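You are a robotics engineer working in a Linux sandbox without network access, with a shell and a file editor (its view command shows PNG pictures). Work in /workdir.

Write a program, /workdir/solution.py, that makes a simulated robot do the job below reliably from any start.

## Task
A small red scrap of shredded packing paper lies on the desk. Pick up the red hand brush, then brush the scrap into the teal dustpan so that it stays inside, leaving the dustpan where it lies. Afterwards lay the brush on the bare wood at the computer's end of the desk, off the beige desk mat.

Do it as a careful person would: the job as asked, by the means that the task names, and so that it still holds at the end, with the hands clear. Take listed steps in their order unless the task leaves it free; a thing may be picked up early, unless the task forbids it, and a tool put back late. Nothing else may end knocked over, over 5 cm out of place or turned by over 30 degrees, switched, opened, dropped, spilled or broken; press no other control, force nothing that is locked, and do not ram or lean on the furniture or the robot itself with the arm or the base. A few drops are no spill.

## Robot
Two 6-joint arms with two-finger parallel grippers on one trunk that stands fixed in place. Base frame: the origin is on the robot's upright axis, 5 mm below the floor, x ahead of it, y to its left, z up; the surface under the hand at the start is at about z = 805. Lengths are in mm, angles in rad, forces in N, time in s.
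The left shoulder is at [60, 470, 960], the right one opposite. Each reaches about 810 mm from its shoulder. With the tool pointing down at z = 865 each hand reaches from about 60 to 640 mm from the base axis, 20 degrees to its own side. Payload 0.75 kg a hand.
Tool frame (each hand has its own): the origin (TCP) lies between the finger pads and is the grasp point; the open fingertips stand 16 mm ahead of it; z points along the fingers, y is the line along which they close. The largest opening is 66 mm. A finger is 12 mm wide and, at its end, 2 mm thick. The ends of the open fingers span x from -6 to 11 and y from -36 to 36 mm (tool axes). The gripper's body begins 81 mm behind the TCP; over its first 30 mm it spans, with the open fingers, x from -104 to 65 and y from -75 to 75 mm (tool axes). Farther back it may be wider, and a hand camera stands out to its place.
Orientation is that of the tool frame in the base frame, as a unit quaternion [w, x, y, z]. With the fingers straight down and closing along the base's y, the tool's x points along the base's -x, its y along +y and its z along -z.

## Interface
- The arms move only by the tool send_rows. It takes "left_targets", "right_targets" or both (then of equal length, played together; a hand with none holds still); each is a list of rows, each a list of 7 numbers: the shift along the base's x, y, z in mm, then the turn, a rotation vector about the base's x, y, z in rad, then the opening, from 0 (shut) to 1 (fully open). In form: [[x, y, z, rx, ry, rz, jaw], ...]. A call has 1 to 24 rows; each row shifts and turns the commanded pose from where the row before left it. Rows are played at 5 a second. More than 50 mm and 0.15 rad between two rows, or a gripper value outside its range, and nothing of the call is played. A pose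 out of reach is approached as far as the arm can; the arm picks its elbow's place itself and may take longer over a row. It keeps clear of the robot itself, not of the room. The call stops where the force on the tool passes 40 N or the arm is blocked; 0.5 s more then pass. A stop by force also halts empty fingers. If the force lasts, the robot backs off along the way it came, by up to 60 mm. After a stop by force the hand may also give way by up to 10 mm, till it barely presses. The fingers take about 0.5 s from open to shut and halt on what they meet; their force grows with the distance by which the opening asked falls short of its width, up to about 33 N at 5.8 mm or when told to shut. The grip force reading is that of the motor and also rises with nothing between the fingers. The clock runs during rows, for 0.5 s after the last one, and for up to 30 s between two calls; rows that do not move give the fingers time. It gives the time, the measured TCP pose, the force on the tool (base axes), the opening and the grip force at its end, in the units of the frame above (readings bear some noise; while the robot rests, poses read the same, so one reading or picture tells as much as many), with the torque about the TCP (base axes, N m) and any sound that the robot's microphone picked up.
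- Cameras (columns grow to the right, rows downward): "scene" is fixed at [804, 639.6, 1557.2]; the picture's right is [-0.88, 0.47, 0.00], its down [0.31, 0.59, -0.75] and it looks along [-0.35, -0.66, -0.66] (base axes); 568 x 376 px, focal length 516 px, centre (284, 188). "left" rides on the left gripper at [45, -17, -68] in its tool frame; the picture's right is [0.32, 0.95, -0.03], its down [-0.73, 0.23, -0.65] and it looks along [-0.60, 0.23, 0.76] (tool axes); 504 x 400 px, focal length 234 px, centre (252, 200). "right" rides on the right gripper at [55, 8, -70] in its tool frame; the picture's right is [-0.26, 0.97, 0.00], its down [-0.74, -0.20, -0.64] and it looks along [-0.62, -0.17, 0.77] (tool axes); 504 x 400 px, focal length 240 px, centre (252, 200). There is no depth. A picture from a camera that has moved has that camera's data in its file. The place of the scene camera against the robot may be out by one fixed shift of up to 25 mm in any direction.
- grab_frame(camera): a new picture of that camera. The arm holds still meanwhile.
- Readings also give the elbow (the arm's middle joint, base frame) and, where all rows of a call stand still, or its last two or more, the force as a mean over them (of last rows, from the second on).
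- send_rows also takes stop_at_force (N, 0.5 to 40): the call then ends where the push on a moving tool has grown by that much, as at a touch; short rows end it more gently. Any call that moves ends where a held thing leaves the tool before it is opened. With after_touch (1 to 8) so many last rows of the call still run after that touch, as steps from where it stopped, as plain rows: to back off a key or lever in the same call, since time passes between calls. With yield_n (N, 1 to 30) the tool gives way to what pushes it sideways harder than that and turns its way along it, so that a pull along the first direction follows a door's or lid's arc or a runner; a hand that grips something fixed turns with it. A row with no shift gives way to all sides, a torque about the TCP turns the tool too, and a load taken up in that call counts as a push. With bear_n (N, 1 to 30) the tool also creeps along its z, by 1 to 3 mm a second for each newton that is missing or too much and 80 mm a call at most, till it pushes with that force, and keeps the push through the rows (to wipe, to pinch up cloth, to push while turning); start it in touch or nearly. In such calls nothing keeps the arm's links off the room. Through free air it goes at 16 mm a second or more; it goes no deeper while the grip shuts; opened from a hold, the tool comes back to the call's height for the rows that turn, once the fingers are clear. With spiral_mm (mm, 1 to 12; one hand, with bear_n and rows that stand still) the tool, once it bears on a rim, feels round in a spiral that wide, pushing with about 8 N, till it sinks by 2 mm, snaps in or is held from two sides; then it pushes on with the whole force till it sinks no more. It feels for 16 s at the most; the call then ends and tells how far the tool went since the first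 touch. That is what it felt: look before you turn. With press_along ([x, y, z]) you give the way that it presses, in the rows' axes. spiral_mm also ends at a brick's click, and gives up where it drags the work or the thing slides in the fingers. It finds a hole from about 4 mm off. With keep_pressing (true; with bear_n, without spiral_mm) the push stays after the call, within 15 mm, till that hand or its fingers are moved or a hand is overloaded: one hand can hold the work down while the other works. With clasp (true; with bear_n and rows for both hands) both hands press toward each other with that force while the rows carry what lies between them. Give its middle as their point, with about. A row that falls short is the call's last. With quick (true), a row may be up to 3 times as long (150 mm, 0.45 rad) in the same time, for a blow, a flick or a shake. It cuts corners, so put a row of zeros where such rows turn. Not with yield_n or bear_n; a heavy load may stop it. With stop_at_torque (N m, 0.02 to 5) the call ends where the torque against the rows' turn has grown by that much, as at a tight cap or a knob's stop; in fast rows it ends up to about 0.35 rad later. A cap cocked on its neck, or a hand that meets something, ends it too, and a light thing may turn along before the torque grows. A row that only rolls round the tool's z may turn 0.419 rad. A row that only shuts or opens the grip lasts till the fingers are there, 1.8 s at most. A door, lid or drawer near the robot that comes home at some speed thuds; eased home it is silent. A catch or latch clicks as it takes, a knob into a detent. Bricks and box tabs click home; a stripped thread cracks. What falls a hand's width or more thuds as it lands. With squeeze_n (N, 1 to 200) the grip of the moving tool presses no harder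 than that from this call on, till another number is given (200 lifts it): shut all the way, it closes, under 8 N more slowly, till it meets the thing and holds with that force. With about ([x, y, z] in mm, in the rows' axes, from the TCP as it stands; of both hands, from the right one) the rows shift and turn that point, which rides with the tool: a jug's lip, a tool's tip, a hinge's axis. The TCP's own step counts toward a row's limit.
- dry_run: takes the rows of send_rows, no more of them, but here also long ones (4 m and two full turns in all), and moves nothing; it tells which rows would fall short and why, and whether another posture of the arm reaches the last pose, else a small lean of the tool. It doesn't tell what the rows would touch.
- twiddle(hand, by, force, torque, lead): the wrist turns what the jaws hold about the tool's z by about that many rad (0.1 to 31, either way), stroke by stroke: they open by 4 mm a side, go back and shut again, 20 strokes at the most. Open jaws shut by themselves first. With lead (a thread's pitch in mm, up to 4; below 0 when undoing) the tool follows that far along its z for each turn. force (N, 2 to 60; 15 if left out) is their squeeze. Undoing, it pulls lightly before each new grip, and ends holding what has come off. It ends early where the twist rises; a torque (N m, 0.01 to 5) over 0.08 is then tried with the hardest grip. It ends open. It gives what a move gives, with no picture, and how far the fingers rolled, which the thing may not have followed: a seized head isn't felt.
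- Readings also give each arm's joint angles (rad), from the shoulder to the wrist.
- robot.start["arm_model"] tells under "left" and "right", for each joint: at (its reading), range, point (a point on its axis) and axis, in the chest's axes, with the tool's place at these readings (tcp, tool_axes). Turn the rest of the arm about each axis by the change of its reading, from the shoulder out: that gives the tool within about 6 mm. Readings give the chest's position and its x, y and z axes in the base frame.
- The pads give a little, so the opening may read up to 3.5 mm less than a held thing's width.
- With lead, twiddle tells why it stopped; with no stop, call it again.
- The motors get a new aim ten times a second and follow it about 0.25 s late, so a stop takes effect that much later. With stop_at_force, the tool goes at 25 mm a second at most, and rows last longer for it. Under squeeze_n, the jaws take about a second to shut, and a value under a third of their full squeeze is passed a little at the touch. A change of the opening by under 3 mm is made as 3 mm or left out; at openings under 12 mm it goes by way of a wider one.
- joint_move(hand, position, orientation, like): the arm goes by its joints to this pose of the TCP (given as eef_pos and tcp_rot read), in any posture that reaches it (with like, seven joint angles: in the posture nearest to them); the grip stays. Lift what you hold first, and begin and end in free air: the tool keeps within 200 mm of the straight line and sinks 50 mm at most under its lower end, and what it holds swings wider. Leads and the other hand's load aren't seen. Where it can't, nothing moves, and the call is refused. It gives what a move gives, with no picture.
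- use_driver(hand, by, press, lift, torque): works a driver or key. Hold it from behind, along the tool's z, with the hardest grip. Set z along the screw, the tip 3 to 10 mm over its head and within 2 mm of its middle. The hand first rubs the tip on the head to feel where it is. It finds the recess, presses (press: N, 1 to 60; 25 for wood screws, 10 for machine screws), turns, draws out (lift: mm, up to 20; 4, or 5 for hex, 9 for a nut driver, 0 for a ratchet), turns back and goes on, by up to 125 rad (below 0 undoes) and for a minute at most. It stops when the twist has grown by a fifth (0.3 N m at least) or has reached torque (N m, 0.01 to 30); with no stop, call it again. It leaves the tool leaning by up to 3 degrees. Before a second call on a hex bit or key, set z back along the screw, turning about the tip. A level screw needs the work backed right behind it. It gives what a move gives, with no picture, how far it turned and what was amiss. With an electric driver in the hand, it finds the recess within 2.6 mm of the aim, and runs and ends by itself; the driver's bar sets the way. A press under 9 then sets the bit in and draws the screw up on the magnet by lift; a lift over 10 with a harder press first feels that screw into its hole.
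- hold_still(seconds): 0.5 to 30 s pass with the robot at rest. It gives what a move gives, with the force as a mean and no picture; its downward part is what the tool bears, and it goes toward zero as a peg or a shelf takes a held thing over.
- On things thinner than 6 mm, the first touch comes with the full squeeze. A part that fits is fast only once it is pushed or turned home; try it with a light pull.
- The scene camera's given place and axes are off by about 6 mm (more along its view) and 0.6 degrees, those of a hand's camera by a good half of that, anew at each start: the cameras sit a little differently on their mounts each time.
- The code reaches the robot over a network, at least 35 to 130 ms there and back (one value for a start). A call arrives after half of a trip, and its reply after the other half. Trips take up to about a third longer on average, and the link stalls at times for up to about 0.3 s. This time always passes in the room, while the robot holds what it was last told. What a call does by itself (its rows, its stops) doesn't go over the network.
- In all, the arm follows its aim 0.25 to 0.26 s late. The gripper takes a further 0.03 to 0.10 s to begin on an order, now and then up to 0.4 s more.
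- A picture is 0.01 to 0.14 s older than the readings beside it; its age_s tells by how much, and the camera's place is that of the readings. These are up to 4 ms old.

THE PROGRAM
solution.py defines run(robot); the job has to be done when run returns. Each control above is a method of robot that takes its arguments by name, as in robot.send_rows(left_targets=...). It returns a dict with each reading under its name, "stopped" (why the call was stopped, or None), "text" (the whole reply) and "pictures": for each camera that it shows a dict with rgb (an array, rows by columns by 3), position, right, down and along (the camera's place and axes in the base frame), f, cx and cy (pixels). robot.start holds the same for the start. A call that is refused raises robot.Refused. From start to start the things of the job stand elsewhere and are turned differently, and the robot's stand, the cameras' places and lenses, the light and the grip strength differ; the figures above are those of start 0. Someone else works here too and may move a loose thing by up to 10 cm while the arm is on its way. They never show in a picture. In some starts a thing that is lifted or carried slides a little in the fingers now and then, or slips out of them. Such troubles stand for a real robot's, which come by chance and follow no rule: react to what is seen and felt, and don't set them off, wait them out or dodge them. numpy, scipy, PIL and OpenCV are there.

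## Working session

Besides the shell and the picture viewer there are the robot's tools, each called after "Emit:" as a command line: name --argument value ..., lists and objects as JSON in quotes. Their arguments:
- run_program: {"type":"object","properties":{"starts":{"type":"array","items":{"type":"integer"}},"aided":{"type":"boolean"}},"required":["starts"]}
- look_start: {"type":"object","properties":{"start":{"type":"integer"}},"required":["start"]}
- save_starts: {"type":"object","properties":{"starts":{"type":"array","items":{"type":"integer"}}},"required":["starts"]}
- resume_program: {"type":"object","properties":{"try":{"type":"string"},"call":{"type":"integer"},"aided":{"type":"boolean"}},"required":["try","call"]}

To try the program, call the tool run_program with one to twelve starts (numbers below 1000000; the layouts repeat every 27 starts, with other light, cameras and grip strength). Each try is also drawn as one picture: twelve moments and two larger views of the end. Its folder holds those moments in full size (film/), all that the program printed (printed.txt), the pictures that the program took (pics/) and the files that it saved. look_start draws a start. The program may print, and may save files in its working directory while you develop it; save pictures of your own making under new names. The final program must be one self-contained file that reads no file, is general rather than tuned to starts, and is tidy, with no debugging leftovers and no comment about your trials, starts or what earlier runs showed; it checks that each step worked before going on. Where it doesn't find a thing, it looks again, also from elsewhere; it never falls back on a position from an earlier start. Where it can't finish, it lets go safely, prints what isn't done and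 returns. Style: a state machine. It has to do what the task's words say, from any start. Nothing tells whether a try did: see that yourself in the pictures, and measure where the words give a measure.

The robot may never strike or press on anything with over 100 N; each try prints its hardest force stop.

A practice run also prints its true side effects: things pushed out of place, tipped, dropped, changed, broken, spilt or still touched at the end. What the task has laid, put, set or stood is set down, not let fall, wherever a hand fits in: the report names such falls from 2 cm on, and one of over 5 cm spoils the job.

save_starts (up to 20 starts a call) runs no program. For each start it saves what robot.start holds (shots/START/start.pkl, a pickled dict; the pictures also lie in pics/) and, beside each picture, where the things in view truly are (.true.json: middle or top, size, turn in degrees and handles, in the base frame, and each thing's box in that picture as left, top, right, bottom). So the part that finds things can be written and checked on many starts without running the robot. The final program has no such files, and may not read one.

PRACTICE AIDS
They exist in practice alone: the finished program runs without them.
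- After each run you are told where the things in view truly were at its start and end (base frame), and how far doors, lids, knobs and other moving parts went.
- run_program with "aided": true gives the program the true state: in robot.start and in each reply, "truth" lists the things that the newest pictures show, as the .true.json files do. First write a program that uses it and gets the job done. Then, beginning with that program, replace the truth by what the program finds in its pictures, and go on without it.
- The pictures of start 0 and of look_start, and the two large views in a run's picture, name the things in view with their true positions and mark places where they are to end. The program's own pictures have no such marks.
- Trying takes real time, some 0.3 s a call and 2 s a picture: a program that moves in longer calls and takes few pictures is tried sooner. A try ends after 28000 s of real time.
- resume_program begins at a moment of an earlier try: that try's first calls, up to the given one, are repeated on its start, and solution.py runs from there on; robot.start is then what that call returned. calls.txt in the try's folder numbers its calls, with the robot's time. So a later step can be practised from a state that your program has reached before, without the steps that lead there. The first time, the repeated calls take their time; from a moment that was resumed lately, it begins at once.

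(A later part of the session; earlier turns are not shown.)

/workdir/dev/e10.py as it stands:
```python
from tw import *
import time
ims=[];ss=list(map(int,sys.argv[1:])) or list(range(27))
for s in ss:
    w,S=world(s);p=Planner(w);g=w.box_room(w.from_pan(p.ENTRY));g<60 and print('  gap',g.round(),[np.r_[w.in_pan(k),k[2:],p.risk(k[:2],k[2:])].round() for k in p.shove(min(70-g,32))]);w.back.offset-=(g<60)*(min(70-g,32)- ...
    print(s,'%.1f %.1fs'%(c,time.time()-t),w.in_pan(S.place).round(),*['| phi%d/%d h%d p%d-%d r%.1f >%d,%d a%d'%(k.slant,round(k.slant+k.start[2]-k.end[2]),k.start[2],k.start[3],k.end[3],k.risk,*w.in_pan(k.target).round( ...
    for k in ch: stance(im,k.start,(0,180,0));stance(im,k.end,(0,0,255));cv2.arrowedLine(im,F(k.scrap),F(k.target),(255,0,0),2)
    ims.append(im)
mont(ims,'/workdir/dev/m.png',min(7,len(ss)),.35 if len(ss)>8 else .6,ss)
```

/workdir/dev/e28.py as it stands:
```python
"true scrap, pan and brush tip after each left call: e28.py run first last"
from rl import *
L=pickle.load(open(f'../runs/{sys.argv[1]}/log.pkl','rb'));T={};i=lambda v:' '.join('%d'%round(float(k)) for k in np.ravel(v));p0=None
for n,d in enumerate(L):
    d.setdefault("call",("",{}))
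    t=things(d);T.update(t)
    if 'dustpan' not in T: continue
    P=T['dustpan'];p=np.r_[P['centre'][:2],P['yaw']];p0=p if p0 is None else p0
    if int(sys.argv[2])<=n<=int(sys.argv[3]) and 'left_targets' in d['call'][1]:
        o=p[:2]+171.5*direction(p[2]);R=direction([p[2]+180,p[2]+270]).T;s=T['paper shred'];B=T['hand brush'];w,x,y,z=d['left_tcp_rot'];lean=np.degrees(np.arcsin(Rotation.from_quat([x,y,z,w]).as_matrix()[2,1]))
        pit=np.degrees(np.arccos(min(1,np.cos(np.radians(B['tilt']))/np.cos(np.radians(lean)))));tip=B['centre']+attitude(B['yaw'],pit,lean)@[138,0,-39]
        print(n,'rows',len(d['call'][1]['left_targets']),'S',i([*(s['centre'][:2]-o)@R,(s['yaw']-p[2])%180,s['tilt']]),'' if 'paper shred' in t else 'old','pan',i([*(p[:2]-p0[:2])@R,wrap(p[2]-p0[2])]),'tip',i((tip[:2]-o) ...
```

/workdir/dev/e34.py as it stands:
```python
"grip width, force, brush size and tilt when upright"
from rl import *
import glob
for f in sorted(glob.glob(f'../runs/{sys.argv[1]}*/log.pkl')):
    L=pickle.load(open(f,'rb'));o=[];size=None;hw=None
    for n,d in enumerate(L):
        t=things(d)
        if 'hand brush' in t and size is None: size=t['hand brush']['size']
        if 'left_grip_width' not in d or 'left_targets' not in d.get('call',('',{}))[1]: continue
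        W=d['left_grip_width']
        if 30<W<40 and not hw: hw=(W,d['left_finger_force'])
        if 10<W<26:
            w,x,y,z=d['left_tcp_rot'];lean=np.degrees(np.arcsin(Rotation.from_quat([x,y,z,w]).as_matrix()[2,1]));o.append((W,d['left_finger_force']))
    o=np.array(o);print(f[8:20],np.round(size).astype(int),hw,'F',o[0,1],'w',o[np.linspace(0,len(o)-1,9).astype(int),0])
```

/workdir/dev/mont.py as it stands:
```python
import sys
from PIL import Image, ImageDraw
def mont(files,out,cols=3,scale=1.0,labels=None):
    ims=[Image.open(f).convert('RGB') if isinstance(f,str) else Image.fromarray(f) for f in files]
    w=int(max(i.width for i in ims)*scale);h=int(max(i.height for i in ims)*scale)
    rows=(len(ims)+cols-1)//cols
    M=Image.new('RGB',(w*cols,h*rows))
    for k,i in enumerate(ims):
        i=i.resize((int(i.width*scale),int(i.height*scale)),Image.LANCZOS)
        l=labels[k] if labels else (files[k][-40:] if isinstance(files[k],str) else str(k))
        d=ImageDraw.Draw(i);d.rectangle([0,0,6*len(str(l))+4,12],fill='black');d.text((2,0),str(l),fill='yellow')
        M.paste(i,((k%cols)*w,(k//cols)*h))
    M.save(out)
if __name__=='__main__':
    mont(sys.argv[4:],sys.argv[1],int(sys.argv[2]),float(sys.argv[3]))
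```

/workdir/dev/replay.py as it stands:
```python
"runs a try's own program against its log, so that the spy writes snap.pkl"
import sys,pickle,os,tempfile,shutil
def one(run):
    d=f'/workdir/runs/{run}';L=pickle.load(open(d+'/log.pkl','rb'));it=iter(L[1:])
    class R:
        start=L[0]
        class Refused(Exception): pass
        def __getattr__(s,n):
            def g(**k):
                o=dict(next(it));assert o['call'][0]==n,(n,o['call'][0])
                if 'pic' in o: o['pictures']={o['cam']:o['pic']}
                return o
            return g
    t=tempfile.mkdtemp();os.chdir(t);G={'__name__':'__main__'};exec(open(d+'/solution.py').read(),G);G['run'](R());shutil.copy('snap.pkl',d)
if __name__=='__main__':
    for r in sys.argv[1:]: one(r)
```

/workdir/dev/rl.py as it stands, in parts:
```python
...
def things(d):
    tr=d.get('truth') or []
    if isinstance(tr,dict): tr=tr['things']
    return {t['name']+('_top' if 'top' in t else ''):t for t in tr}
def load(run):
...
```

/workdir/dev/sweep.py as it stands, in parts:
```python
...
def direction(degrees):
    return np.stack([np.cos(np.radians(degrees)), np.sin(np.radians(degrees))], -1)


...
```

Emit:
run_program --starts '[378,382,389,392,393,395,396,398,399,404]' --aided true

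```text
start 378: the program ran to its end; ended at 114 s after 72 calls; force stops 0; side effects: none; picture: runs/055_start378/film.png
truly, at the start (base frame, mm): hand brush middle [453.0, 195.0, 847.0], turned -85.0 degrees; paper shred middle [324.0, 39.0, 807.0], turned 122.0 degrees; dustpan top [582.0, -103.0, 810.0], turned -177.0 degrees; standing desk right end top [563.0, -57.0, 805.0], turned -85.0 degrees; desk up button middle [301.0, -123.0, 742.0], slid to -0.0 (shut 0.0, open 2.0); desk down button middle [303.0, -152.0, 742.0], slid to -0.0 (shut 0.0, open 2.0); mouse middle [594.0, 328.0, 828.0], turned -97.0 degrees; desk sitting height button middle [305.0, -181.0, 742.0], slid to -0.0 (shut 0.0, open 2.0); desk standing height button middle [308.0, -210.0, 742.0], slid to -0.0 (shut 0.0, open 2.0); desk keyboard second control key middle [573.0, 473.0, 835.0], slid to -0.0 (shut 0.0, open 4.0); dustpan middle [620.0, -101.0, 837.0], turned -177.0 degrees; desk keyboard menu key middle [570.0, 497.0, 835.0], slid to -0.0 (shut 0.0, open 4.0); desk keyboard second shift key middle [590.0, 490.0, 834.0], slid to -0.0 (shut 0.0, open 4.0); desk keyboard enter key middle [609.0, 487.0, 834.0], slid to -0.0 (shut 0.0, open 4.0); desk keyboard function key middle [567.0, 520.0, 835.0], slid to -0.0 (shut 0.0, open 4.0); desk keyboard backslash key middle [629.0, 482.0, 835.0], slid to -0.0 (shut 0.0, open 4.0)
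truly, at the end (base frame, mm): hand brush middle [565.0, 86.0, 845.0], turned 3.0 degrees; paper shred middle [574.0, -128.0, 811.0], turned -176.0 degrees; dustpan top [582.0, -103.0, 811.0], turned -177.0 degrees; standing desk right end top [563.0, -57.0, 806.0], turned -85.0 degrees; dustpan middle [620.0, -101.0, 837.0], turned -177.0 degrees; computer glass door middle [590.0, -446.0, 930.0], turned to 0.0 degrees (shut 0.0, open 100.0); mouse middle [594.0, 328.0, 829.0], turned -97.0 degrees; mini radio tuning dial middle [847.0, 162.0, 1017.0], turned to 0.0 degrees (shut 0.0, open 270.0); mini radio power button middle [856.0, 152.0, 983.0], slid to -0.0 (shut 0.0, open 2.0); monitor power button middle [827.0, 265.0, 1017.0], slid to -0.0 (shut 0.0, open 2.0); desk keyboard second control key middle [573.0, 473.0, 835.0], slid to -0.0 (shut 0.0, open 4.0); spare keyboard middle [815.0, 314.0, 895.0], turned -85.0 degrees
truly, parts that move: desk up button slides from 0 (shut) to 2 (open) mm: -0 at the start, -0 to -0 on the way, -0 at the end; desk down button slides from 0 (shut) to 2 (open) mm: -0 at the start, -0 to -0 on the way, -0 at the end; desk sitting height button slides from 0 (shut) to 2 (open) mm: -0 at the start, -0 to -0 on the way, -0 at the end; desk standing height button slides from 0 (shut) to 2 (open) mm: -0 at the start, -0 to -0 on the way, -0 at the end; desk keyboard second control key slides from 0 (shut) to 4 (open) mm: -0 at the start, -0 to -0 on the way, -0 at the end; desk keyboard menu key slides from 0 (shut) to 4 (open) mm: -0 at the start, -0 to -0 on the way, -0 at the end; desk keyboard second shift key slides from 0 (shut) to 4 (open) mm: -0 at the start, -0 to -0 on the way, -0 at the end; desk keyboard enter key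 slides from 0 (shut) to 4 (open) mm: -0 at the start, -0 to -0 on the way, -0 at the end
strokes 2 troubles 0 t 114.2 wall 305 cpu 21
   -> S[122 -25]  TRUE S[124 -25 a1 t0] dpan[0 0 0] berr[1 0 z0 y-0.7]

start 382: the program ran to its end; ended at 112 s after 70 calls; force stops 0; side effects: none; picture: runs/055_start382/film.png
truly, at the start (base frame, mm): hand brush middle [455.0, 198.0, 840.0], turned -88.0 degrees; paper shred middle [384.0, -47.0, 800.0], turned 165.0 degrees; dustpan top [560.0, -106.0, 803.0], turned -166.0 degrees; standing desk right end top [552.0, -60.0, 798.0], turned -88.0 degrees; desk down button middle [288.0, -142.0, 735.0], slid to -0.0 (shut 0.0, open 2.0); desk sitting height button middle [289.0, -171.0, 735.0], slid to -0.0 (shut 0.0, open 2.0); desk up button middle [287.0, -113.0, 735.0], slid to -0.0 (shut 0.0, open 2.0); desk standing height button middle [290.0, -200.0, 735.0], slid to -0.0 (shut 0.0, open 2.0); dustpan middle [597.0, -96.0, 830.0], turned -166.0 degrees; mouse middle [602.0, 324.0, 821.0], turned -100.0 degrees; computer glass door middle [560.0, -449.0, 923.0], turned to 0.0 degrees (shut 0.0, open 100.0)
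truly, at the end (base frame, mm): hand brush middle [557.0, 89.0, 838.0], turned 3.0 degrees; paper shred middle [549.0, -135.0, 804.0], turned -170.0 degrees; dustpan top [560.0, -106.0, 804.0], turned -166.0 degrees; standing desk right end top [552.0, -60.0, 799.0], turned -88.0 degrees; dustpan middle [597.0, -96.0, 831.0], turned -166.0 degrees; mouse middle [602.0, 324.0, 822.0], turned -100.0 degrees; mini radio tuning dial middle [846.0, 145.0, 1010.0], turned to 0.0 degrees (shut 0.0, open 270.0); mini radio power button middle [855.0, 135.0, 976.0], slid to -0.0 (shut 0.0, open 2.0); computer glass door middle [560.0, -449.0, 923.0], turned to 0.0 degrees (shut 0.0, open 100.0); keycap box middle [892.0, -34.0, 853.0], turned -84.0 degrees; monitor power button middle [831.0, 249.0, 1010.0], slid to -0.0 (shut 0.0, open 2.0); mini radio middle [886.0, 171.0, 995.0], turned -88.0 degrees; toadstool figure middle [881.0, 170.0, 1098.0], turned -68.0 degrees; desk keyboard second control key middle [588.0, 470.0, 828.0], slid to -0.0 (shut 0.0, open 4.0)
truly, parts that move: desk down button slides from 0 (shut) to 2 (open) mm: -0 at the start, -0 to -0 on the way, -0 at the end; desk sitting height button slides from 0 (shut) to 2 (open) mm: -0 at the start, -0 to -0 on the way, -0 at the end; desk up button slides from 0 (shut) to 2 (open) mm: -0 at the start, -0 to -0 on the way, -0 at the end; desk standing height button slides from 0 (shut) to 2 (open) mm: -0 at the start, -0 to -0 on the way, -0 at the end; computer glass door turns from 0 (shut) to 100 (open) degrees: 0 at the start, 0 to 0 on the way, 0 at the end; desk keyboard second control key slides from 0 (shut) to 4 (open) mm: -0 at the start, -0 to -0 on the way, -0 at the end; desk keyboard menu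 key slides from 0 (shut) to 4 (open) mm: -0 at the start, -0 to -0 on the way, -0 at the end; desk keyboard second shift key slides from 0 (shut) to 4 (open) mm: -0 at the start, -0 to -0 on the way, -0 at the end
strokes 2 troubles 0 t 111.5 wall 316 cpu 24
   -> S[113 -25]  TRUE S[115 -26 a176 t0] dpan[0 0 0] berr[3 0 z-1 y-1.2]

start 389: the program ran to its end; ended at 205 s after 112 calls; force stops 0; side effects: none; picture: runs/055_start389/film.png
truly, at the start (base frame, mm): hand brush middle [450.0, 162.0, 840.0], turned -95.0 degrees; paper shred middle [380.0, -189.0, 800.0], turned 37.0 degrees; dustpan top [532.0, -151.0, 804.0], turned 95.0 degrees; standing desk right end top [517.0, -106.0, 798.0], turned -95.0 degrees; computer glass door middle [478.0, -493.0, 924.0], turned to 0.0 degrees (shut 0.0, open 100.0); dustpan middle [535.0, -189.0, 830.0], turned 95.0 degrees
truly, at the end (base frame, mm): hand brush middle [331.0, -84.0, 838.0], turned -93.0 degrees; paper shred middle [520.0, -114.0, 805.0], turned 150.0 degrees; dustpan top [529.0, -147.0, 805.0], turned 95.0 degrees; standing desk right end top [517.0, -106.0, 800.0], turned -95.0 degrees; dustpan middle [532.0, -184.0, 831.0], turned 95.0 degrees; computer glass door middle [478.0, -493.0, 924.0], turned to 0.0 degrees (shut 0.0, open 100.0); mouse middle [612.0, 269.0, 823.0], turned -107.0 degrees; mouse scroll wheel middle [638.0, 253.0, 830.0], turned to -0.0 degrees (shut 0.0, open 360.0)
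truly, parts that move: computer glass door turns from 0 (shut) to 100 (open) degrees: 0 at the start, 0 to 0 on the way, 0 at the end; mouse scroll wheel turns from 0 (shut) to 360 (open) degrees: -0 at the start, -0 to -0 on the way, -0 at the end; desk keyboard backslash key slides from 0 (shut) to 4 (open) mm: -0 at the start, -0 to -0 on the way, -0 at the end; desk keyboard backspace key slides from 0 (shut) to 4 (open) mm: -0 at the start, -0 to -0 on the way, -0 at the end; monitor power button slides from 0 (shut) to 2 (open) mm: -0 at the start, -0 to -0 on the way, -0 at the end; mini radio tuning dial turns from 0 (shut) to 270 (open) degrees: 0 at the start, 0 to 0 on the way, 0 at the end; desk keyboard function key slides from 0 (shut) to 4 (open) mm: -0 at the start, -0 to -0 on the way, -0 at the end; desk keyboard second alt key slides from 0 (shut) to 4 (open) mm: -0 at the start, -0 to -0 on the way, -0 at the end
strokes 4 troubles 0 t 205.0 wall 593 cpu 47
   -> S[100 -6]  TRUE S[101 -6 a55 t180] dpan[-3 5 0] berr[-1 -4 z1 y0.6]

start 392: the program ran to its end; ended at 126 s after 72 calls; force stops 0; side effects: none; picture: runs/055_start392/film.png
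truly, at the start (base frame, mm): hand brush middle [438.0, 182.0, 833.0], turned -91.0 degrees; dustpan top [566.0, -127.0, 797.0], turned 160.0 degrees; standing desk right end top [522.0, -80.0, 792.0], turned -91.0 degrees; computer glass door middle [510.0, -469.0, 917.0], turned to 0.0 degrees (shut 0.0, open 100.0); dustpan middle [602.0, -140.0, 823.0], turned 160.0 degrees; mouse middle [592.0, 300.0, 815.0], turned -103.0 degrees
truly, at the end (base frame, mm): hand brush middle [361.0, -74.0, 831.0], turned -105.0 degrees; paper shred middle [576.0, -58.0, 798.0], turned 24.0 degrees; dustpan top [565.0, -126.0, 797.0], turned 159.0 degrees; standing desk right end top [522.0, -80.0, 792.0], turned -91.0 degrees; dustpan middle [600.0, -139.0, 824.0], turned 159.0 degrees; computer glass door middle [510.0, -469.0, 917.0], turned to 0.0 degrees (shut 0.0, open 100.0); mouse middle [592.0, 300.0, 815.0], turned -103.0 degrees; mini radio tuning dial middle [826.0, 109.0, 1003.0], turned to 0.0 degrees (shut 0.0, open 270.0)
truly, parts that move: computer glass door turns from 0 (shut) to 100 (open) degrees: 0 at the start, 0 to 0 on the way, 0 at the end; mini radio tuning dial turns from 0 (shut) to 270 (open) degrees: 0 at the start, 0 to 0 on the way, 0 at the end; desk keyboard backspace key slides from 0 (shut) to 4 (open) mm: -0 at the start, -0 to -0 on the way, -0 at the end; desk keyboard second control key slides from 0 (shut) to 4 (open) mm: -0 at the start, -0 to -0 on the way, -0 at the end; desk keyboard menu key slides from 0 (shut) to 4 (open) mm: -0 at the start, -0 to -0 on the way, -0 at the end; desk keyboard second shift key slides from 0 (shut) to 4 (open) mm: -0 at the start, -0 to -0 on the way, -0 at the end; desk keyboard enter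 key slides from 0 (shut) to 4 (open) mm: -0 at the start, -0 to -0 on the way, -0 at the end; desk keyboard backslash key slides from 0 (shut) to 4 (open) mm: -0 at the start, -0 to -0 on the way, -0 at the end
strokes 2 troubles 0 t 125.8 wall 330 cpu 24
   -> S[119 68]  TRUE S[120 67 a45 t0] dpan[-2 1 -1] berr[-1 1 z0 y0.2]

start 393: the program ran to its end; ended at 99 s after 63 calls; force stops 0; side effects: none; picture: runs/055_start393/film.png
truly, at the start (base frame, mm): hand brush middle [417.0, 192.0, 839.0], turned -83.0 degrees; paper shred middle [354.0, -172.0, 799.0], turned -19.0 degrees; dustpan top [522.0, -122.0, 803.0], turned -173.0 degrees; standing desk right end top [536.0, -57.0, 798.0], turned -83.0 degrees; dustpan middle [560.0, -118.0, 829.0], turned -173.0 degrees; computer glass door middle [576.0, -444.0, 923.0], turned to 0.0 degrees (shut 0.0, open 100.0)
truly, at the end (base frame, mm): hand brush middle [524.0, 76.0, 837.0], turned 6.0 degrees; paper shred middle [510.0, -155.0, 804.0], turned -74.0 degrees; dustpan top [522.0, -122.0, 803.0], turned -173.0 degrees; standing desk right end top [536.0, -57.0, 798.0], turned -83.0 degrees; dustpan middle [560.0, -118.0, 830.0], turned -173.0 degrees; mouse middle [554.0, 329.0, 821.0], turned -95.0 degrees; computer glass door middle [576.0, -444.0, 923.0], turned to 0.0 degrees (shut 0.0, open 100.0); mini radio tuning dial middle [812.0, 172.0, 1009.0], turned to 0.0 degrees (shut 0.0, open 270.0); mini radio power button middle [821.0, 162.0, 975.0], slid to -0.0 (shut 0.0, open 2.0); keycap box middle [869.0, -8.0, 852.0], turned -90.0 degrees; monitor power button middle [788.0, 274.0, 1010.0], slid to -0.0 (shut 0.0, open 2.0); toadstool figure middle [844.0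, 200.0, 1098.0], turned -63.0 degrees
truly, parts that move: computer glass door turns from 0 (shut) to 100 (open) degrees: 0 at the start, 0 to 0 on the way, 0 at the end; monitor power button slides from 0 (shut) to 2 (open) mm: -0 at the start, -0 to -0 on the way, -0 at the end; desk keyboard enter key slides from 0 (shut) to 4 (open) mm: -0 at the start, -0 to -0 on the way, -0 at the end; mini radio tuning dial turns from 0 (shut) to 270 (open) degrees: 0 at the start, 0 to 0 on the way, 0 at the end; mini radio power button slides from 0 (shut) to 2 (open) mm: -0 at the start, -0 to -0 on the way, -0 at the end; desk keyboard equals key slides from 0 (shut) to 4 (open) mm: -0 at the start, -0 to -0 on the way, -0 at the end; desk keyboard second control key slides from 0 (shut) to 4 (open) mm: -0 at the start, -0 to -0 on the way, -0 at the end; desk keyboard menu key slides from 0 (shut) to 4 (open) mm: -0 at the start, -0 to -0 on the way, -0 at the end
strokes 1 troubles 0 t 98.8 wall 253 cpu 17
   -> S[116 -30]  TRUE S[117 -31 a99 t0] dpan[0 0 0] berr[0 0 z0 y-0.1]

start 395: the program ran to its end; ended at 131 s after 83 calls; force stops 0; side effects: none; picture: runs/055_start395/film.png
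truly, at the start (base frame, mm): hand brush middle [466.0, 203.0, 845.0], turned -92.0 degrees; paper shred middle [391.0, 21.0, 804.0], turned -96.0 degrees; dustpan top [564.0, -108.0, 808.0], turned 166.0 degrees; standing desk right end top [545.0, -61.0, 803.0], turned -92.0 degrees; desk sitting height button middle [274.0, -153.0, 740.0], slid to -0.0 (shut 0.0, open 2.0); desk down button middle [275.0, -124.0, 740.0], slid to -0.0 (shut 0.0, open 2.0); desk standing height button middle [273.0, -182.0, 740.0], slid to -0.0 (shut 0.0, open 2.0); desk up button middle [276.0, -95.0, 740.0], slid to -0.0 (shut 0.0, open 2.0); dustpan middle [601.0, -117.0, 835.0], turned 166.0 degrees; mouse middle [622.0, 318.0, 826.0], turned -104.0 degrees; computer glass door middle [525.0, -449.0, 928.0], turned to 0.0 degrees (shut 0.0, open 100.0); desk keyboard second control key middle [618.0, 465.0, 832.0], slid to -0.0 (shut 0.0, open 4.0); desk keyboard menu key middle [618.0, 489.0, 832.0], slid to -0.0 (shut 0.0, open 4.0); desk keyboard second shift key middle [637.0, 479.0, 832.0], slid to -0.0 (shut 0.0, open 4.0); desk keyboard enter key middle [656.0, 474.0, 832.0], slid to -0.0 (shut 0.0, open 4.0)
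truly, at the end (base frame, mm): hand brush middle [398.0, -51.0, 842.0], turned -104.0 degrees; paper shred middle [557.0, -64.0, 809.0], turned -168.0 degrees; dustpan top [590.0, -110.0, 808.0], turned 164.0 degrees; standing desk right end top [545.0, -61.0, 803.0], turned -92.0 degrees; dustpan middle [627.0, -120.0, 835.0], turned 164.0 degrees; computer glass door middle [525.0, -449.0, 928.0], turned to 0.0 degrees (shut 0.0, open 100.0); mouse middle [622.0, 318.0, 826.0], turned -104.0 degrees; mini radio tuning dial middle [853.0, 123.0, 1014.0], turned to 0.0 degrees (shut 0.0, open 270.0); mini radio power button middle [860.0, 111.0, 980.0], slid to -0.0 (shut 0.0, open 2.0)
truly, parts that move: desk sitting height button slides from 0 (shut) to 2 (open) mm: -0 at the start, -0 to -0 on the way, -0 at the end; desk down button slides from 0 (shut) to 2 (open) mm: -0 at the start, -0 to -0 on the way, -0 at the end; desk standing height button slides from 0 (shut) to 2 (open) mm: -0 at the start, -0 to -0 on the way, -0 at the end; desk up button slides from 0 (shut) to 2 (open) mm: -0 at the start, -0 to -0 on the way, -0 at the end; computer glass door turns from 0 (shut) to 100 (open) degrees: 0 at the start, 0 to 0 on the way, 0 at the end; desk keyboard second control key slides from 0 (shut) to 4 (open) mm: -0 at the start, -0 to -0 on the way, -0 at the end; desk keyboard menu key slides from 0 (shut) to 4 (open) mm: -0 at the start, -0 to -0 on the way, -0 at the end; desk keyboard second shift key slides from 0 (shut) to 4 (open) mm: -0 at the start, -0 to -0 on the way, -0 at the end
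strokes 3 troubles 0 t 131.3 wall 377 cpu 30
   -> S[89 34]  TRUE S[89 35 a28 t0] dpan[26 -3 -2] berr[-1 0 z0 y-0.2]

start 396: the program ran to its end; ended at 92 s after 61 calls; force stops 0; side effects: none; picture: runs/055_start396/film.png
truly, at the start (base frame, mm): hand brush middle [392.0, 261.0, 832.0], turned -85.0 degrees; paper shred middle [377.0, -82.0, 792.0], turned -127.0 degrees; dustpan top [533.0, -37.0, 795.0], turned -161.0 degrees; standing desk right end top [504.0, 9.0, 790.0], turned -85.0 degrees; desk down button middle [244.0, -88.0, 727.0], slid to -0.0 (shut 0.0, open 2.0); desk sitting height button middle [247.0, -116.0, 727.0], slid to -0.0 (shut 0.0, open 2.0); desk standing height button middle [249.0, -145.0, 727.0], slid to -0.0 (shut 0.0, open 2.0); dustpan middle [568.0, -25.0, 822.0], turned -161.0 degrees; computer glass door middle [533.0, -379.0, 915.0], turned to 0.0 degrees (shut 0.0, open 100.0); mouse middle [533.0, 394.0, 813.0], turned -97.0 degrees
truly, at the end (base frame, mm): hand brush middle [471.0, 152.0, 829.0], turned 7.0 degrees; paper shred middle [506.0, -21.0, 796.0], turned 4.0 degrees; dustpan top [533.0, -37.0, 796.0], turned -161.0 degrees; standing desk right end top [504.0, 9.0, 791.0], turned -85.0 degrees; dustpan middle [569.0, -25.0, 822.0], turned -161.0 degrees; mouse middle [533.0, 394.0, 814.0], turned -97.0 degrees; computer glass door middle [533.0, -379.0, 915.0], turned to 0.0 degrees (shut 0.0, open 100.0); mini radio tuning dial middle [786.0, 230.0, 1002.0], turned to 0.0 degrees (shut 0.0, open 270.0); mini radio power button middle [795.0, 220.0, 968.0], slid to -0.0 (shut 0.0, open 2.0); keycap box middle [837.0, 45.0, 845.0], turned -75.0 degrees; monitor power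 button middle [765.0, 333.0, 1002.0], slid to -0.0 (shut 0.0, open 2.0)
truly, parts that move: desk down button slides from 0 (shut) to 2 (open) mm: -0 at the start, -0 to -0 on the way, -0 at the end; desk sitting height button slides from 0 (shut) to 2 (open) mm: -0 at the start, -0 to -0 on the way, -0 at the end; desk standing height button slides from 0 (shut) to 2 (open) mm: -0 at the start, -0 to -0 on the way, -0 at the end; computer glass door turns from 0 (shut) to 100 (open) degrees: 0 at the start, 0 to 0 on the way, 0 at the end; monitor power button slides from 0 (shut) to 2 (open) mm: -0 at the start, -0 to -0 on the way, -0 at the end; mini radio tuning dial turns from 0 (shut) to 270 (open) degrees: 0 at the start, 0 to 0 on the way, 0 at the end; mini radio power button slides from 0 (shut) to 2 (open) mm: -0 at the start, -0 to -0 on the way, -0 at the end; desk keyboard second alt key slides from 0 (shut) to 4 (open) mm: -0 at the start, -0 to -0 on the way, -0 at the end
strokes 1 troubles 0 t 91.5 wall 234 cpu 16
   -> S[111 23]  TRUE S[113 24 a165 t0] dpan[1 0 0] berr[0 0 z0 y0.1]

start 398: the program ran to its end; ended at 121 s after 69 calls; force stops 0; side effects: none; picture: runs/055_start398/film.png
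truly, at the start (base frame, mm): hand brush middle [463.0, 200.0, 842.0], turned -89.0 degrees; paper shred middle [349.0, -14.0, 801.0], turned 175.0 degrees; dustpan top [534.0, -111.0, 805.0], turned 180.0 degrees; standing desk right end top [560.0, -58.0, 800.0], turned -89.0 degrees; dustpan middle [572.0, -112.0, 832.0], turned 180.0 degrees; desk up button middle [294.0, -110.0, 737.0], slid to -0.0 (shut 0.0, open 2.0); desk down button middle [294.0, -139.0, 737.0], slid to -0.0 (shut 0.0, open 2.0); desk sitting height button middle [295.0, -168.0, 737.0], slid to -0.0 (shut 0.0, open 2.0); desk standing height button middle [296.0, -197.0, 737.0], slid to -0.0 (shut 0.0, open 2.0); mouse middle [611.0, 325.0, 823.0], turned -101.0 degrees; computer glass door middle [565.0, -448.0, 925.0], turned to 0.0 degrees (shut 0.0, open 100.0)
truly, at the end (base frame, mm): hand brush middle [537.0, 75.0, 839.0], turned -1.0 degrees; paper shred middle [515.0, -135.0, 806.0], turned -162.0 degrees; dustpan top [534.0, -111.0, 805.0], turned 180.0 degrees; standing desk right end top [560.0, -58.0, 800.0], turned -89.0 degrees; dustpan middle [572.0, -112.0, 832.0], turned 180.0 degrees; mouse middle [611.0, 325.0, 823.0], turned -101.0 degrees; mini radio tuning dial middle [855.0, 145.0, 1011.0], turned to 0.0 degrees (shut 0.0, open 270.0); computer glass door middle [565.0, -448.0, 925.0], turned to 0.0 degrees (shut 0.0, open 100.0); mini radio power button middle [863.0, 134.0, 977.0], slid to -0.0 (shut 0.0, open 2.0); keycap box middle [887.0, -38.0, 854.0], turned -82.0 degrees; mini radio middle [894.0, 170.0, 996.0], turned -89.0 degrees; toadstool figure middle [889.0, 170.0, 1100.0], turned -69.0 degrees; monitor power button middle [840.0, 249.0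, 1012.0], slid to -0.0 (shut 0.0, open 2.0)
truly, parts that move: desk up button slides from 0 (shut) to 2 (open) mm: -0 at the start, -0 to -0 on the way, -0 at the end; desk down button slides from 0 (shut) to 2 (open) mm: -0 at the start, -0 to -0 on the way, -0 at the end; desk sitting height button slides from 0 (shut) to 2 (open) mm: -0 at the start, -0 to -0 on the way, -0 at the end; desk standing height button slides from 0 (shut) to 2 (open) mm: -0 at the start, -0 to -0 on the way, -0 at the end; computer glass door turns from 0 (shut) to 100 (open) degrees: 0 at the start, 0 to 0 on the way, 0 at the end; desk keyboard menu key slides from 0 (shut) to 4 (open) mm: -0 at the start, -0 to -0 on the way, -0 at the end; desk keyboard function key slides from 0 (shut) to 4 (open) mm: -0 at the start, -0 to -0 on the way, -0 at the end; desk keyboard slash key slides from 0 (shut) to 4 (open) mm: -0 at the start, -0 to -0 on the way, -0 at the end
strokes 2 troubles 0 t 121.0 wall 338 cpu 27
   -> S[113 -22]  TRUE S[114 -23 a18 t0] dpan[0 0 0] berr[-1 -1 z0 y0.5]

start 399: the program ran to its end; ended at 121 s after 77 calls; force stops 0; side effects: none; picture: runs/055_start399/film.png
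truly, at the start (base frame, mm): hand brush middle [448.0, 173.0, 841.0], turned -88.0 degrees; dustpan top [533.0, -164.0, 805.0], turned 169.0 degrees; standing desk right end top [548.0, -84.0, 799.0], turned -88.0 degrees; dustpan middle [570.0, -171.0, 831.0], turned 169.0 degrees; computer glass door middle [559.0, -473.0, 925.0], turned to 0.0 degrees (shut 0.0, open 100.0); mouse middle [594.0, 300.0, 822.0], turned -100.0 degrees
truly, at the end (base frame, mm): hand brush middle [550.0, 51.0, 839.0], turned 0.0 degrees; paper shred middle [515.0, -146.0, 805.0], turned -149.0 degrees; dustpan top [533.0, -164.0, 805.0], turned 169.0 degrees; standing desk right end top [548.0, -84.0, 800.0], turned -88.0 degrees; dustpan middle [570.0, -171.0, 832.0], turned 169.0 degrees; mouse middle [595.0, 300.0, 823.0], turned -100.0 degrees; mini radio tuning dial middle [840.0, 124.0, 1011.0], turned to 0.0 degrees (shut 0.0, open 270.0); mini radio power button middle [849.0, 113.0, 977.0], slid to -0.0 (shut 0.0, open 2.0); keycap box middle [879.0, -53.0, 854.0], turned -89.0 degrees; computer glass door middle [559.0, -473.0, 925.0], turned to 0.0 degrees (shut 0.0, open 100.0); mini radio middle [879.0, 149.0, 996.0], turned -88.0 degrees; monitor power button middle [824.0, 227.0, 1012.0], slid to -0.0 (shut 0.0, open 2.0); toadstool figure middle [874.0, 149.0, 1100.0], turned -68.0 degrees
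truly, parts that move: computer glass door turns from 0 (shut) to 100 (open) degrees: 0 at the start, 0 to 0 on the way, 0 at the end; desk keyboard menu key slides from 0 (shut) to 4 (open) mm: -0 at the start, -0 to -0 on the way, -0 at the end; desk keyboard function key slides from 0 (shut) to 4 (open) mm: -0 at the start, -0 to -0 on the way, -0 at the end; desk keyboard slash key slides from 0 (shut) to 4 (open) mm: -0 at the start, -0 to -0 on the way, -0 at the end; mini radio tuning dial turns from 0 (shut) to 270 (open) degrees: 0 at the start, 0 to 0 on the way, 0 at the end; desk keyboard second control key slides from 0 (shut) to 4 (open) mm: -0 at the start, -0 to -0 on the way, -0 at the end; desk keyboard second shift key slides from 0 (shut) to 4 (open) mm: -0 at the start, -0 to -0 on the way, -0 at the end; desk keyboard enter key slides from 0 (shut) to 4 (open) mm: -0 at the start, -0 to -0 on the way, -0 at the end
strokes 2 troubles 0 t 120.3 wall 339 cpu 27
   -> S[111 14]  TRUE S[113 14 a42 t0] dpan[0 0 0] berr[-2 0 z-1 y-0.2]

start 404: the program ran to its end; ended at 139 s after 81 calls; force stops 0; side effects: none; picture: runs/055_start404/film.png
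truly, at the start (base frame, mm): hand brush middle [411.0, 207.0, 847.0], turned -90.0 degrees; paper shred middle [318.0, -135.0, 806.0], turned -120.0 degrees; dustpan top [480.0, -123.0, 810.0], turned 178.0 degrees; standing desk right end top [501.0, -53.0, 805.0], turned -90.0 degrees; dustpan middle [518.0, -125.0, 837.0], turned 178.0 degrees; mouse middle [563.0, 328.0, 828.0], turned -102.0 degrees; computer glass door middle [497.0, -442.0, 930.0], turned to 0.0 degrees (shut 0.0, open 100.0)
truly, at the end (base frame, mm): hand brush middle [494.0, 74.0, 844.0], turned -1.0 degrees; paper shred middle [471.0, -141.0, 812.0], turned -81.0 degrees; dustpan top [480.0, -123.0, 810.0], turned 178.0 degrees; standing desk right end top [501.0, -53.0, 805.0], turned -90.0 degrees; dustpan middle [518.0, -125.0, 837.0], turned 178.0 degrees; computer glass door middle [497.0, -442.0, 930.0], turned to 0.0 degrees (shut 0.0, open 100.0); mouse middle [563.0, 328.0, 828.0], turned -102.0 degrees; keycap box middle [827.0, -49.0, 859.0], turned -97.0 degrees; mini radio tuning dial middle [801.0, 143.0, 1016.0], turned to 0.0 degrees (shut 0.0, open 270.0); mini radio power button middle [809.0, 132.0, 982.0], slid to -0.0 (shut 0.0, open 2.0); monitor power button middle [789.0, 247.0, 1017.0], slid to -0.0 (shut 0.0, open 2.0)
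truly, parts that move: computer glass door turns from 0 (shut) to 100 (open) degrees: 0 at the start, 0 to 0 on the way, 0 at the end; monitor power button slides from 0 (shut) to 2 (open) mm: -0 at the start, -0 to -0 on the way, -0 at the end; mini radio tuning dial turns from 0 (shut) to 270 (open) degrees: 0 at the start, 0 to 0 on the way, 0 at the end; desk keyboard backslash key slides from 0 (shut) to 4 (open) mm: -0 at the start, -0 to -0 on the way, -0 at the end; desk keyboard backspace key slides from 0 (shut) to 4 (open) mm: -0 at the start, -0 to -0 on the way, -0 at the end; desk keyboard equals key slides from 0 (shut) to 4 (open) mm: -0 at the start, -0 to -0 on the way, -0 at the end; desk keyboard second control key slides from 0 (shut) to 4 (open) mm: -0 at the start, -0 to -0 on the way, -0 at the end; desk keyboard menu key slides from 0 (shut) to 4 (open) mm: -0 at the start, -0 to -0 on the way, -0 at the end
strokes 1 troubles 0 t 139.2 wall 408 cpu 20
   -> S[124 -15]  TRUE S[125 -18 a101 t90] dpan[0 0 0] berr[-1 1 z0 y0.0]
```

```bash
cd /workdir/dev; python e34.py 055 | cut -c1-12,40-; python e28.py 055_start395 25 70; grep -v "pic " ../runs/055_start395/spy.txt | grep -E "plan|\->" | cut -c1-110
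```

```text
055_start378 F 25.1 w [21.6 21.9 21.6 21.8 21.8 21.8 21.6 21.6 21.6]
055_start382 F 33.2 w [21.6 22.  21.6 21.6 21.6 21.6 21.6 21.6 21.6]
055_start389 F 21.2 w [21.8 21.8 21.8 21.8 21.8 21.8 21.8 21.8 21.8]
055_start392 F 32.9 w [21.4 21.4 21.4 21.4 21.4 21.4 21.4 21.4 21.4]
055_start393 F 29.5 w [21.4 21.4 21.4 21.4 21.4 21.4 21.4 21.4 21.4]
055_start395 F 33.4 w [21.5 21.5 21.5 21.5 21.5 21.5 21.5 21.5 21.5]
055_start396 F 28.6 w [21.4 21.4 21.4 21.4 21.4 21.4 21.4 21.4 21.4]
055_start398 F 32.9 w [21.3 21.7 21.3 21.7 21.3 21.3 21.7 21.7 21.7]
055_start399 F 31.2 w [21.6 21.6 21.6 21.6 21.6 21.6 21.6 21.6 21.6]
055_start404 F 32.8 w [21.4 21.4 21.8 21.4 21.4 21.8 21.4 21.4 21.4]
25 rows 3 S -66 83 98 0 old pan 0 0 0 tip -17 182 h/p/l -92 11 -1
28 rows 24 S -66 83 98 0  pan 0 0 0 tip -66 109 h/p/l -21 9 -1
29 rows 1 S -66 83 98 0  pan 0 0 0 tip -53 104 h/p/l -21 9 -2
32 rows 4 S -66 83 98 0  pan 0 0 0 tip -44 108 h/p/l -19 3 22
33 rows 8 S -73 -36 99 1  pan 0 0 0 tip -57 -23 h/p/l -18 7 23
35 rows 14 S -73 -36 99 1 old pan 0 0 0 tip -110 18 h/p/l -27 16 -29
38 rows 20 S -73 -41 98 0  pan 0 0 0 tip -95 -76 h/p/l -85 0 -6
41 rows 4 S -73 -41 98 0  pan 0 0 0 tip -85 -75 h/p/l -84 0 -27
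42 rows 6 S -2 -21 91 1  pan 0 0 0 tip 3 -51 h/p/l -86 0 -27
44 rows 1 S -6 -21 91 1 old pan 4 0 0 tip -2 -45 h/p/l -88 6 -25
46 rows 1 S -2 -20 91 0  pan 22 4 -2 tip -6 -46 h/p/l -88 10 -24
50 rows 13 S -5 -19 90 0 old pan 26 4 -2 tip -53 -8 h/p/l -81 11 25
54 rows 24 S 0 -18 87 9 old pan 26 4 -2 tip -93 -2 h/p/l -81 27 -4
57 rows 6 S 0 -18 87 9 old pan 26 4 -2 tip -99 -33 h/p/l -81 8 -26
58 rows 3 S 0 -18 87 9 old pan 26 4 -2 tip -103 -31 h/p/l -81 12 -25
60 rows 1 S 0 -18 87 9 old pan 26 4 -2 tip -103 -30 h/p/l -81 12 -24
62 rows 1 S 30 8 112 10  pan 26 4 -2 tip 36 -32 h/p/l -89 0 -24
64 rows 2 S 32 10 113 10  pan 26 4 -2 tip 42 -28 h/p/l -88 0 -24
66 rows 3 S 85 32 30 0  pan 26 4 -2 tip 83 -9 h/p/l -80 0 -24
70 rows 13 S 85 32 30 0 old pan 26 4 -2 tip 21 27 h/p/l -73 12 24
   -> S[-66 84]  TRUE S[-66 83 a98 t0] dpan[0 0 0] berr[0 2 z-1 y-0.7] 
   -> S[-66 84]  TRUE S[-66 83 a98 t0] dpan[0 0 0] berr[0 1 z-1 y0.3] grip[-258 0 66 0 0] w21.5
    plan 4.0 9.1s | phi-88/-88 h-20 p6-6 r0 ->[-75 -45] +1
   -> S[-73 -41]  TRUE S[-73 -41 a98 t0] dpan[0 0 0] berr[0 1 z-1 y0.8] grip[-256 0 65 0 2] w21.5
    plan 2.4 0.9s | phi88/88 h-85 p4-4 r0 ->[84 8] +0
   -> S[1 -18]  TRUE S[0 -18 a87 t9] dpan[26 -3 -2] berr[3 2 z1 y-0.8] grip[-255 1 63 -1 1] w21.5
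    plan 3.1 0.7s | phi112/88 h-101 p4-4 r1 ->[84 24] +0
   -> S[88 34]  TRUE S[85 32 a30 t0] dpan[26 -3 -2] berr[1 1 z1 y-0.3] grip[-255 0 63 -1 2] w21.5
   -> S[89 34]  TRUE S[89 35 a28 t0] dpan[26 -3 -2] berr[-1 0 z0 y-0.2] grep: warning: stray \ before -
```

```bash
cd /workdir/dev && python e28.py 054_start364 58 100 | cut -c1-80; grep -E "drag (6|7|8|9)[0-9] " ../runs/054_start364/spy.txt | tr -s ' ' | tr '\n' ';'
```

```text
59 rows 4 S -8 -99 115 0  pan 0 0 0 tip -37 -93 h/p/l -67 0 25
60 rows 3 S 8 -86 126 10  pan 0 0 0 tip -11 -76 h/p/l -62 2 26
62 rows 1 S 8 -86 126 10 old pan 0 0 0 tip -3 -75 h/p/l -61 9 26
64 rows 2 S 8 -86 126 10 old pan 0 0 0 tip 12 -72 h/p/l -59 17 26
68 rows 9 S 8 -86 126 10 old pan 0 0 0 tip -13 -73 h/p/l -68 19 1
72 rows 21 S 39 -59 120 10  pan 0 0 0 tip 9 -67 h/p/l -42 18 2
77 rows 4 S 41 -58 117 24  pan 0 0 0 tip 7 -67 h/p/l -36 14 23
78 rows 5 S 46 -53 86 31  pan 16 -14 -2 tip 54 -19 h/p/l -57 16 25
82 rows 24 S 48 -53 90 0  pan 9 -20 -3 tip 9 -51 h/p/l -43 21 -1
83 rows 19 S 49 -55 90 0  pan 14 -18 -2 tip 10 -65 h/p/l -40 16 3
91 rows 15 S 49 -55 90 0  pan 14 -18 -2 tip 7 -70 h/p/l -22 5 0
94 rows 5 S 49 -55 90 0  pan 14 -18 -2 tip 4 -68 h/p/l -21 0 23
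95 rows 6 S 82 -15 75 0  pan 14 -18 -2 tip 49 7 h/p/l -41 0 23
99 rows 11 S 81 -13 75 0 old pan 15 -20 -2 tip 76 10 h/p/l -49 15 -26
 drag 60 to -2 -72 -66 8 22 err 3 -6 -1 -2 -1; drag 62 to 8 -64 -66 10 22 err 0 -3 0 0 0; drag 64 to 25 -52 -66 14 22 err -1 0 0 1 0; drag 68 to -23 -87 -66 20 0 err 4 -13 -1 -2 -1; drag 72 to 5 -71 -40 17 0 err -4 -7 -1 2 -1; drag 77 to 4 -71 -40 17 22 err 1 -15 -1 0 -1; drag 78 to 79 -14 -64 17 22 err -2 1 0 1 0; drag 83 to 12 -74 -39 17 0 err -1 -1 0 0 0; drag 91 to 4 -74 -21 4 0 err -1 -6 -1 1 0; drag 94 to 4 -74 -21 4 22 err 0 -4 -1 -1 0; drag 95 to 56 15 -45 4 22 err 1 3 0 1 -1; drag 99 to 45 -4 -45 4 -28 err -5 -14 -1 2 -1;
```

```bash
cd /workdir/dev && cat > e35.py <<'E'
"true box in the pan's first frame"
from rl import *
for r in sys.argv[1:]:
  L=pickle.load(open(f'../runs/{r}/log.pkl','rb'));T={};last=None;o=None;i=lambda v:' '.join('%d'%round(float(k)) for k in np.ravel(v))
  for n,d in enumerate(L):
    t=things(d);T.update(t)
    if o is None and 'dustpan' in T: P=T['dustpan'];o=np.array(P['centre'][:2])+171.5*direction(P['yaw']);R=direction([P['yaw']+180,P['yaw']+270]).T;print(r,'lip',o.round(),P['yaw'])
    if 'keycap box' in t and o is not None:
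        b=t['keycap box'];c=np.array(b['centre'][:2]);e=direction([b['yaw'],b['yaw']-90]);now=np.r_[c,b['yaw']]
        if last is None or abs(now-last).max()>1.5: print(' ',n,'centre',i(now),'size',i(b['size']),'front corners',*['(%s)'%i((c+e[1]*b['size'][1]/2+s*e[0]*b['size'][0]/2-o)@R) for s in(-1,1)]);last=now
E
python e35.py 054_start354 054_start374 054_start376; for r in 354 374 376; do sed -n '/^MAKE_ROOM/,/^FIND/p' ../runs/054_start$r/spy.txt | grep drag | tr -s ' ' | tr '\n' ';'; echo; done; python e10.py 3 25 23 16 | cut -c1-260
```

```text
054_start354 lip [ 742. -182.] -5.0
  5 centre 875 -78 -93 size 200 170 108 front corners (-35 -212) (-42 -12)
  35 centre 891 -83 -88 size 200 170 108 front corners (-43 -200) (-68 -2)
  72 centre 890 -85 -88 size 200 170 108 front corners (-43 -198) (-67 0)
  76 centre 890 -87 -89 size 200 170 108 front corners (-44 -198) (-65 1)
  85 centre 891 -90 -89 size 200 170 108 front corners (-46 -195) (-66 4)
  86 centre 890 -92 -89 size 200 170 108 front corners (-45 -193) (-66 6)
  126 centre 890 -92 -91 size 200 170 108 front corners (-48 -196) (-62 3)
  163 centre 889 -95 -90 size 200 170 108 front corners (-46 -192) (-63 8)
  169 centre 892 -112 -87 size 200 170 108 front corners (-45 -170) (-73 28)
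  170 centre 922 -157 -66 size 200 170 108 front corners (-54 -87) (-151 88)
054_start374 lip [ 671. -220.] -21.0
  5 centre 852 -105 -100 size 200 170 108 front corners (-25 -255) (-63 -58)
  32 centre 859 -108 -97 size 200 170 108 front corners (-28 -249) (-77 -55)
  41 centre 861 -110 -96 size 200 170 108 front corners (-30 -246) (-81 -53)
  67 centre 868 -121 -89 size 200 170 108 front corners (-32 -224) (-107 -39)
  68 centre 868 -123 -88 size 200 170 108 front corners (-32 -220) (-110 -36)
  81 centre 868 -125 -87 size 200 170 108 front corners (-31 -216) (-113 -34)
054_start376 lip [ 720. -173.] 0.0
  32 centre 837 -92 -85 size 200 170 108 front corners (-23 -173) (-41 26)
  35 centre 853 -93 -84 size 200 170 108 front corners (-38 -171) (-58 28)
 drag 32 to -12 -100 -23 18 0 err 2 -21 -3 -2 -1; drag 35 to -50 -101 -13 15 0 err -8 -30 -4 0 -1; drag 36 to -32 -101 -13 15 0 err 4 -5 -1 -1 0;
 drag 29 to -18 -104 -29 18 0 err -5 -21 -3 1 -2; drag 32 to -45 -110 -29 18 0 err 1 -19 -2 -2 -1; drag 33 to -31 -107 -29 18 0 err 8 -6 -1 -2 0; drag 38 to -18 -104 -29 18 0 err 2 0 0 -1 0; drag 41 to -46 -110 -29 18 0 err -4 -6 0 1 0; drag 42 to -32 -107 -29 18 0 err 5 1 0 -1 0;
 drag 32 to -10 -101 -9 15 0 err -5 -28 -4 -2 -1; drag 35 to -41 -104 -9 15 0 err -7 -32 -3 -2 -1; drag 36 to -25 -103 -9 15 0 err 3 -10 -1 -2 0;
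  gap 43.0 [array([ -12., -101.,  -21.,   18.,    0.,    2.]), array([ -46., -103.,  -21.,   18.,    0.,   49.])]
3 22.7 14.8s [410. -62.] | phi100/100 h-58 p6-6 r0.3 >300,-178 a126 | phi0/0 h-5 p12-12 r0.7 >98,-178 a90 | phi0/0 h-18 p12-12 r0.8 >-32,-146 a76 | phi-88/-88 h-19 p2-2 r4.1 >-22,-100 a76 | phi-88/-88 h-67 p2-14 r2.5 >38,-66 a117 | phi-112/-88 h-30 p17-17 r4.0
  gap 36.0 [array([ -10., -100.,  -10.,   15.,    0.,    3.]), array([ -48., -100.,  -10.,   15.,    0.,   54.])]
25 20.7 13.1s [398.  -4.] | phi88/88 h-37 p6-6 r1.1 >255,-178 a142 | phi0/0 h-6 p12-12 r1.4 >-32,-146 a83 | phi-88/-88 h-14 p2-2 r2.5 >-22,-100 a83 | phi-88/-88 h-62 p2-14 r2.4 >38,-66 a117 | phi-112/-88 h-25 p17-17 r4.0 >84,-24 a154
23 33.4 22.9s [ 413. -102.] | phi88/88 h-83 p4-4 r0.0 >255,-178 a117 | phi0/0 h-27 p12-12 r1.5 >-15,-146 a83 | phi-77/-77 h-34 p17-17 r13.2 >-15,-24 a83 | phi-112/-112 h-71 p4-4 r8.7 >84,8 a129
16 17.7 15.6s [ 346. -239.] | phi15/15 h-48 p12-12 r0.9 >255,-178 a41 | phi8/8 h-14 p12-12 r1.4 >-22,-146 a75 | phi-15/-15 h-75 p12-12 r3.0 >-22,-45 a15 | phi-112/-88 h-68 p2-14 r5.2 >84,-45 a15
```

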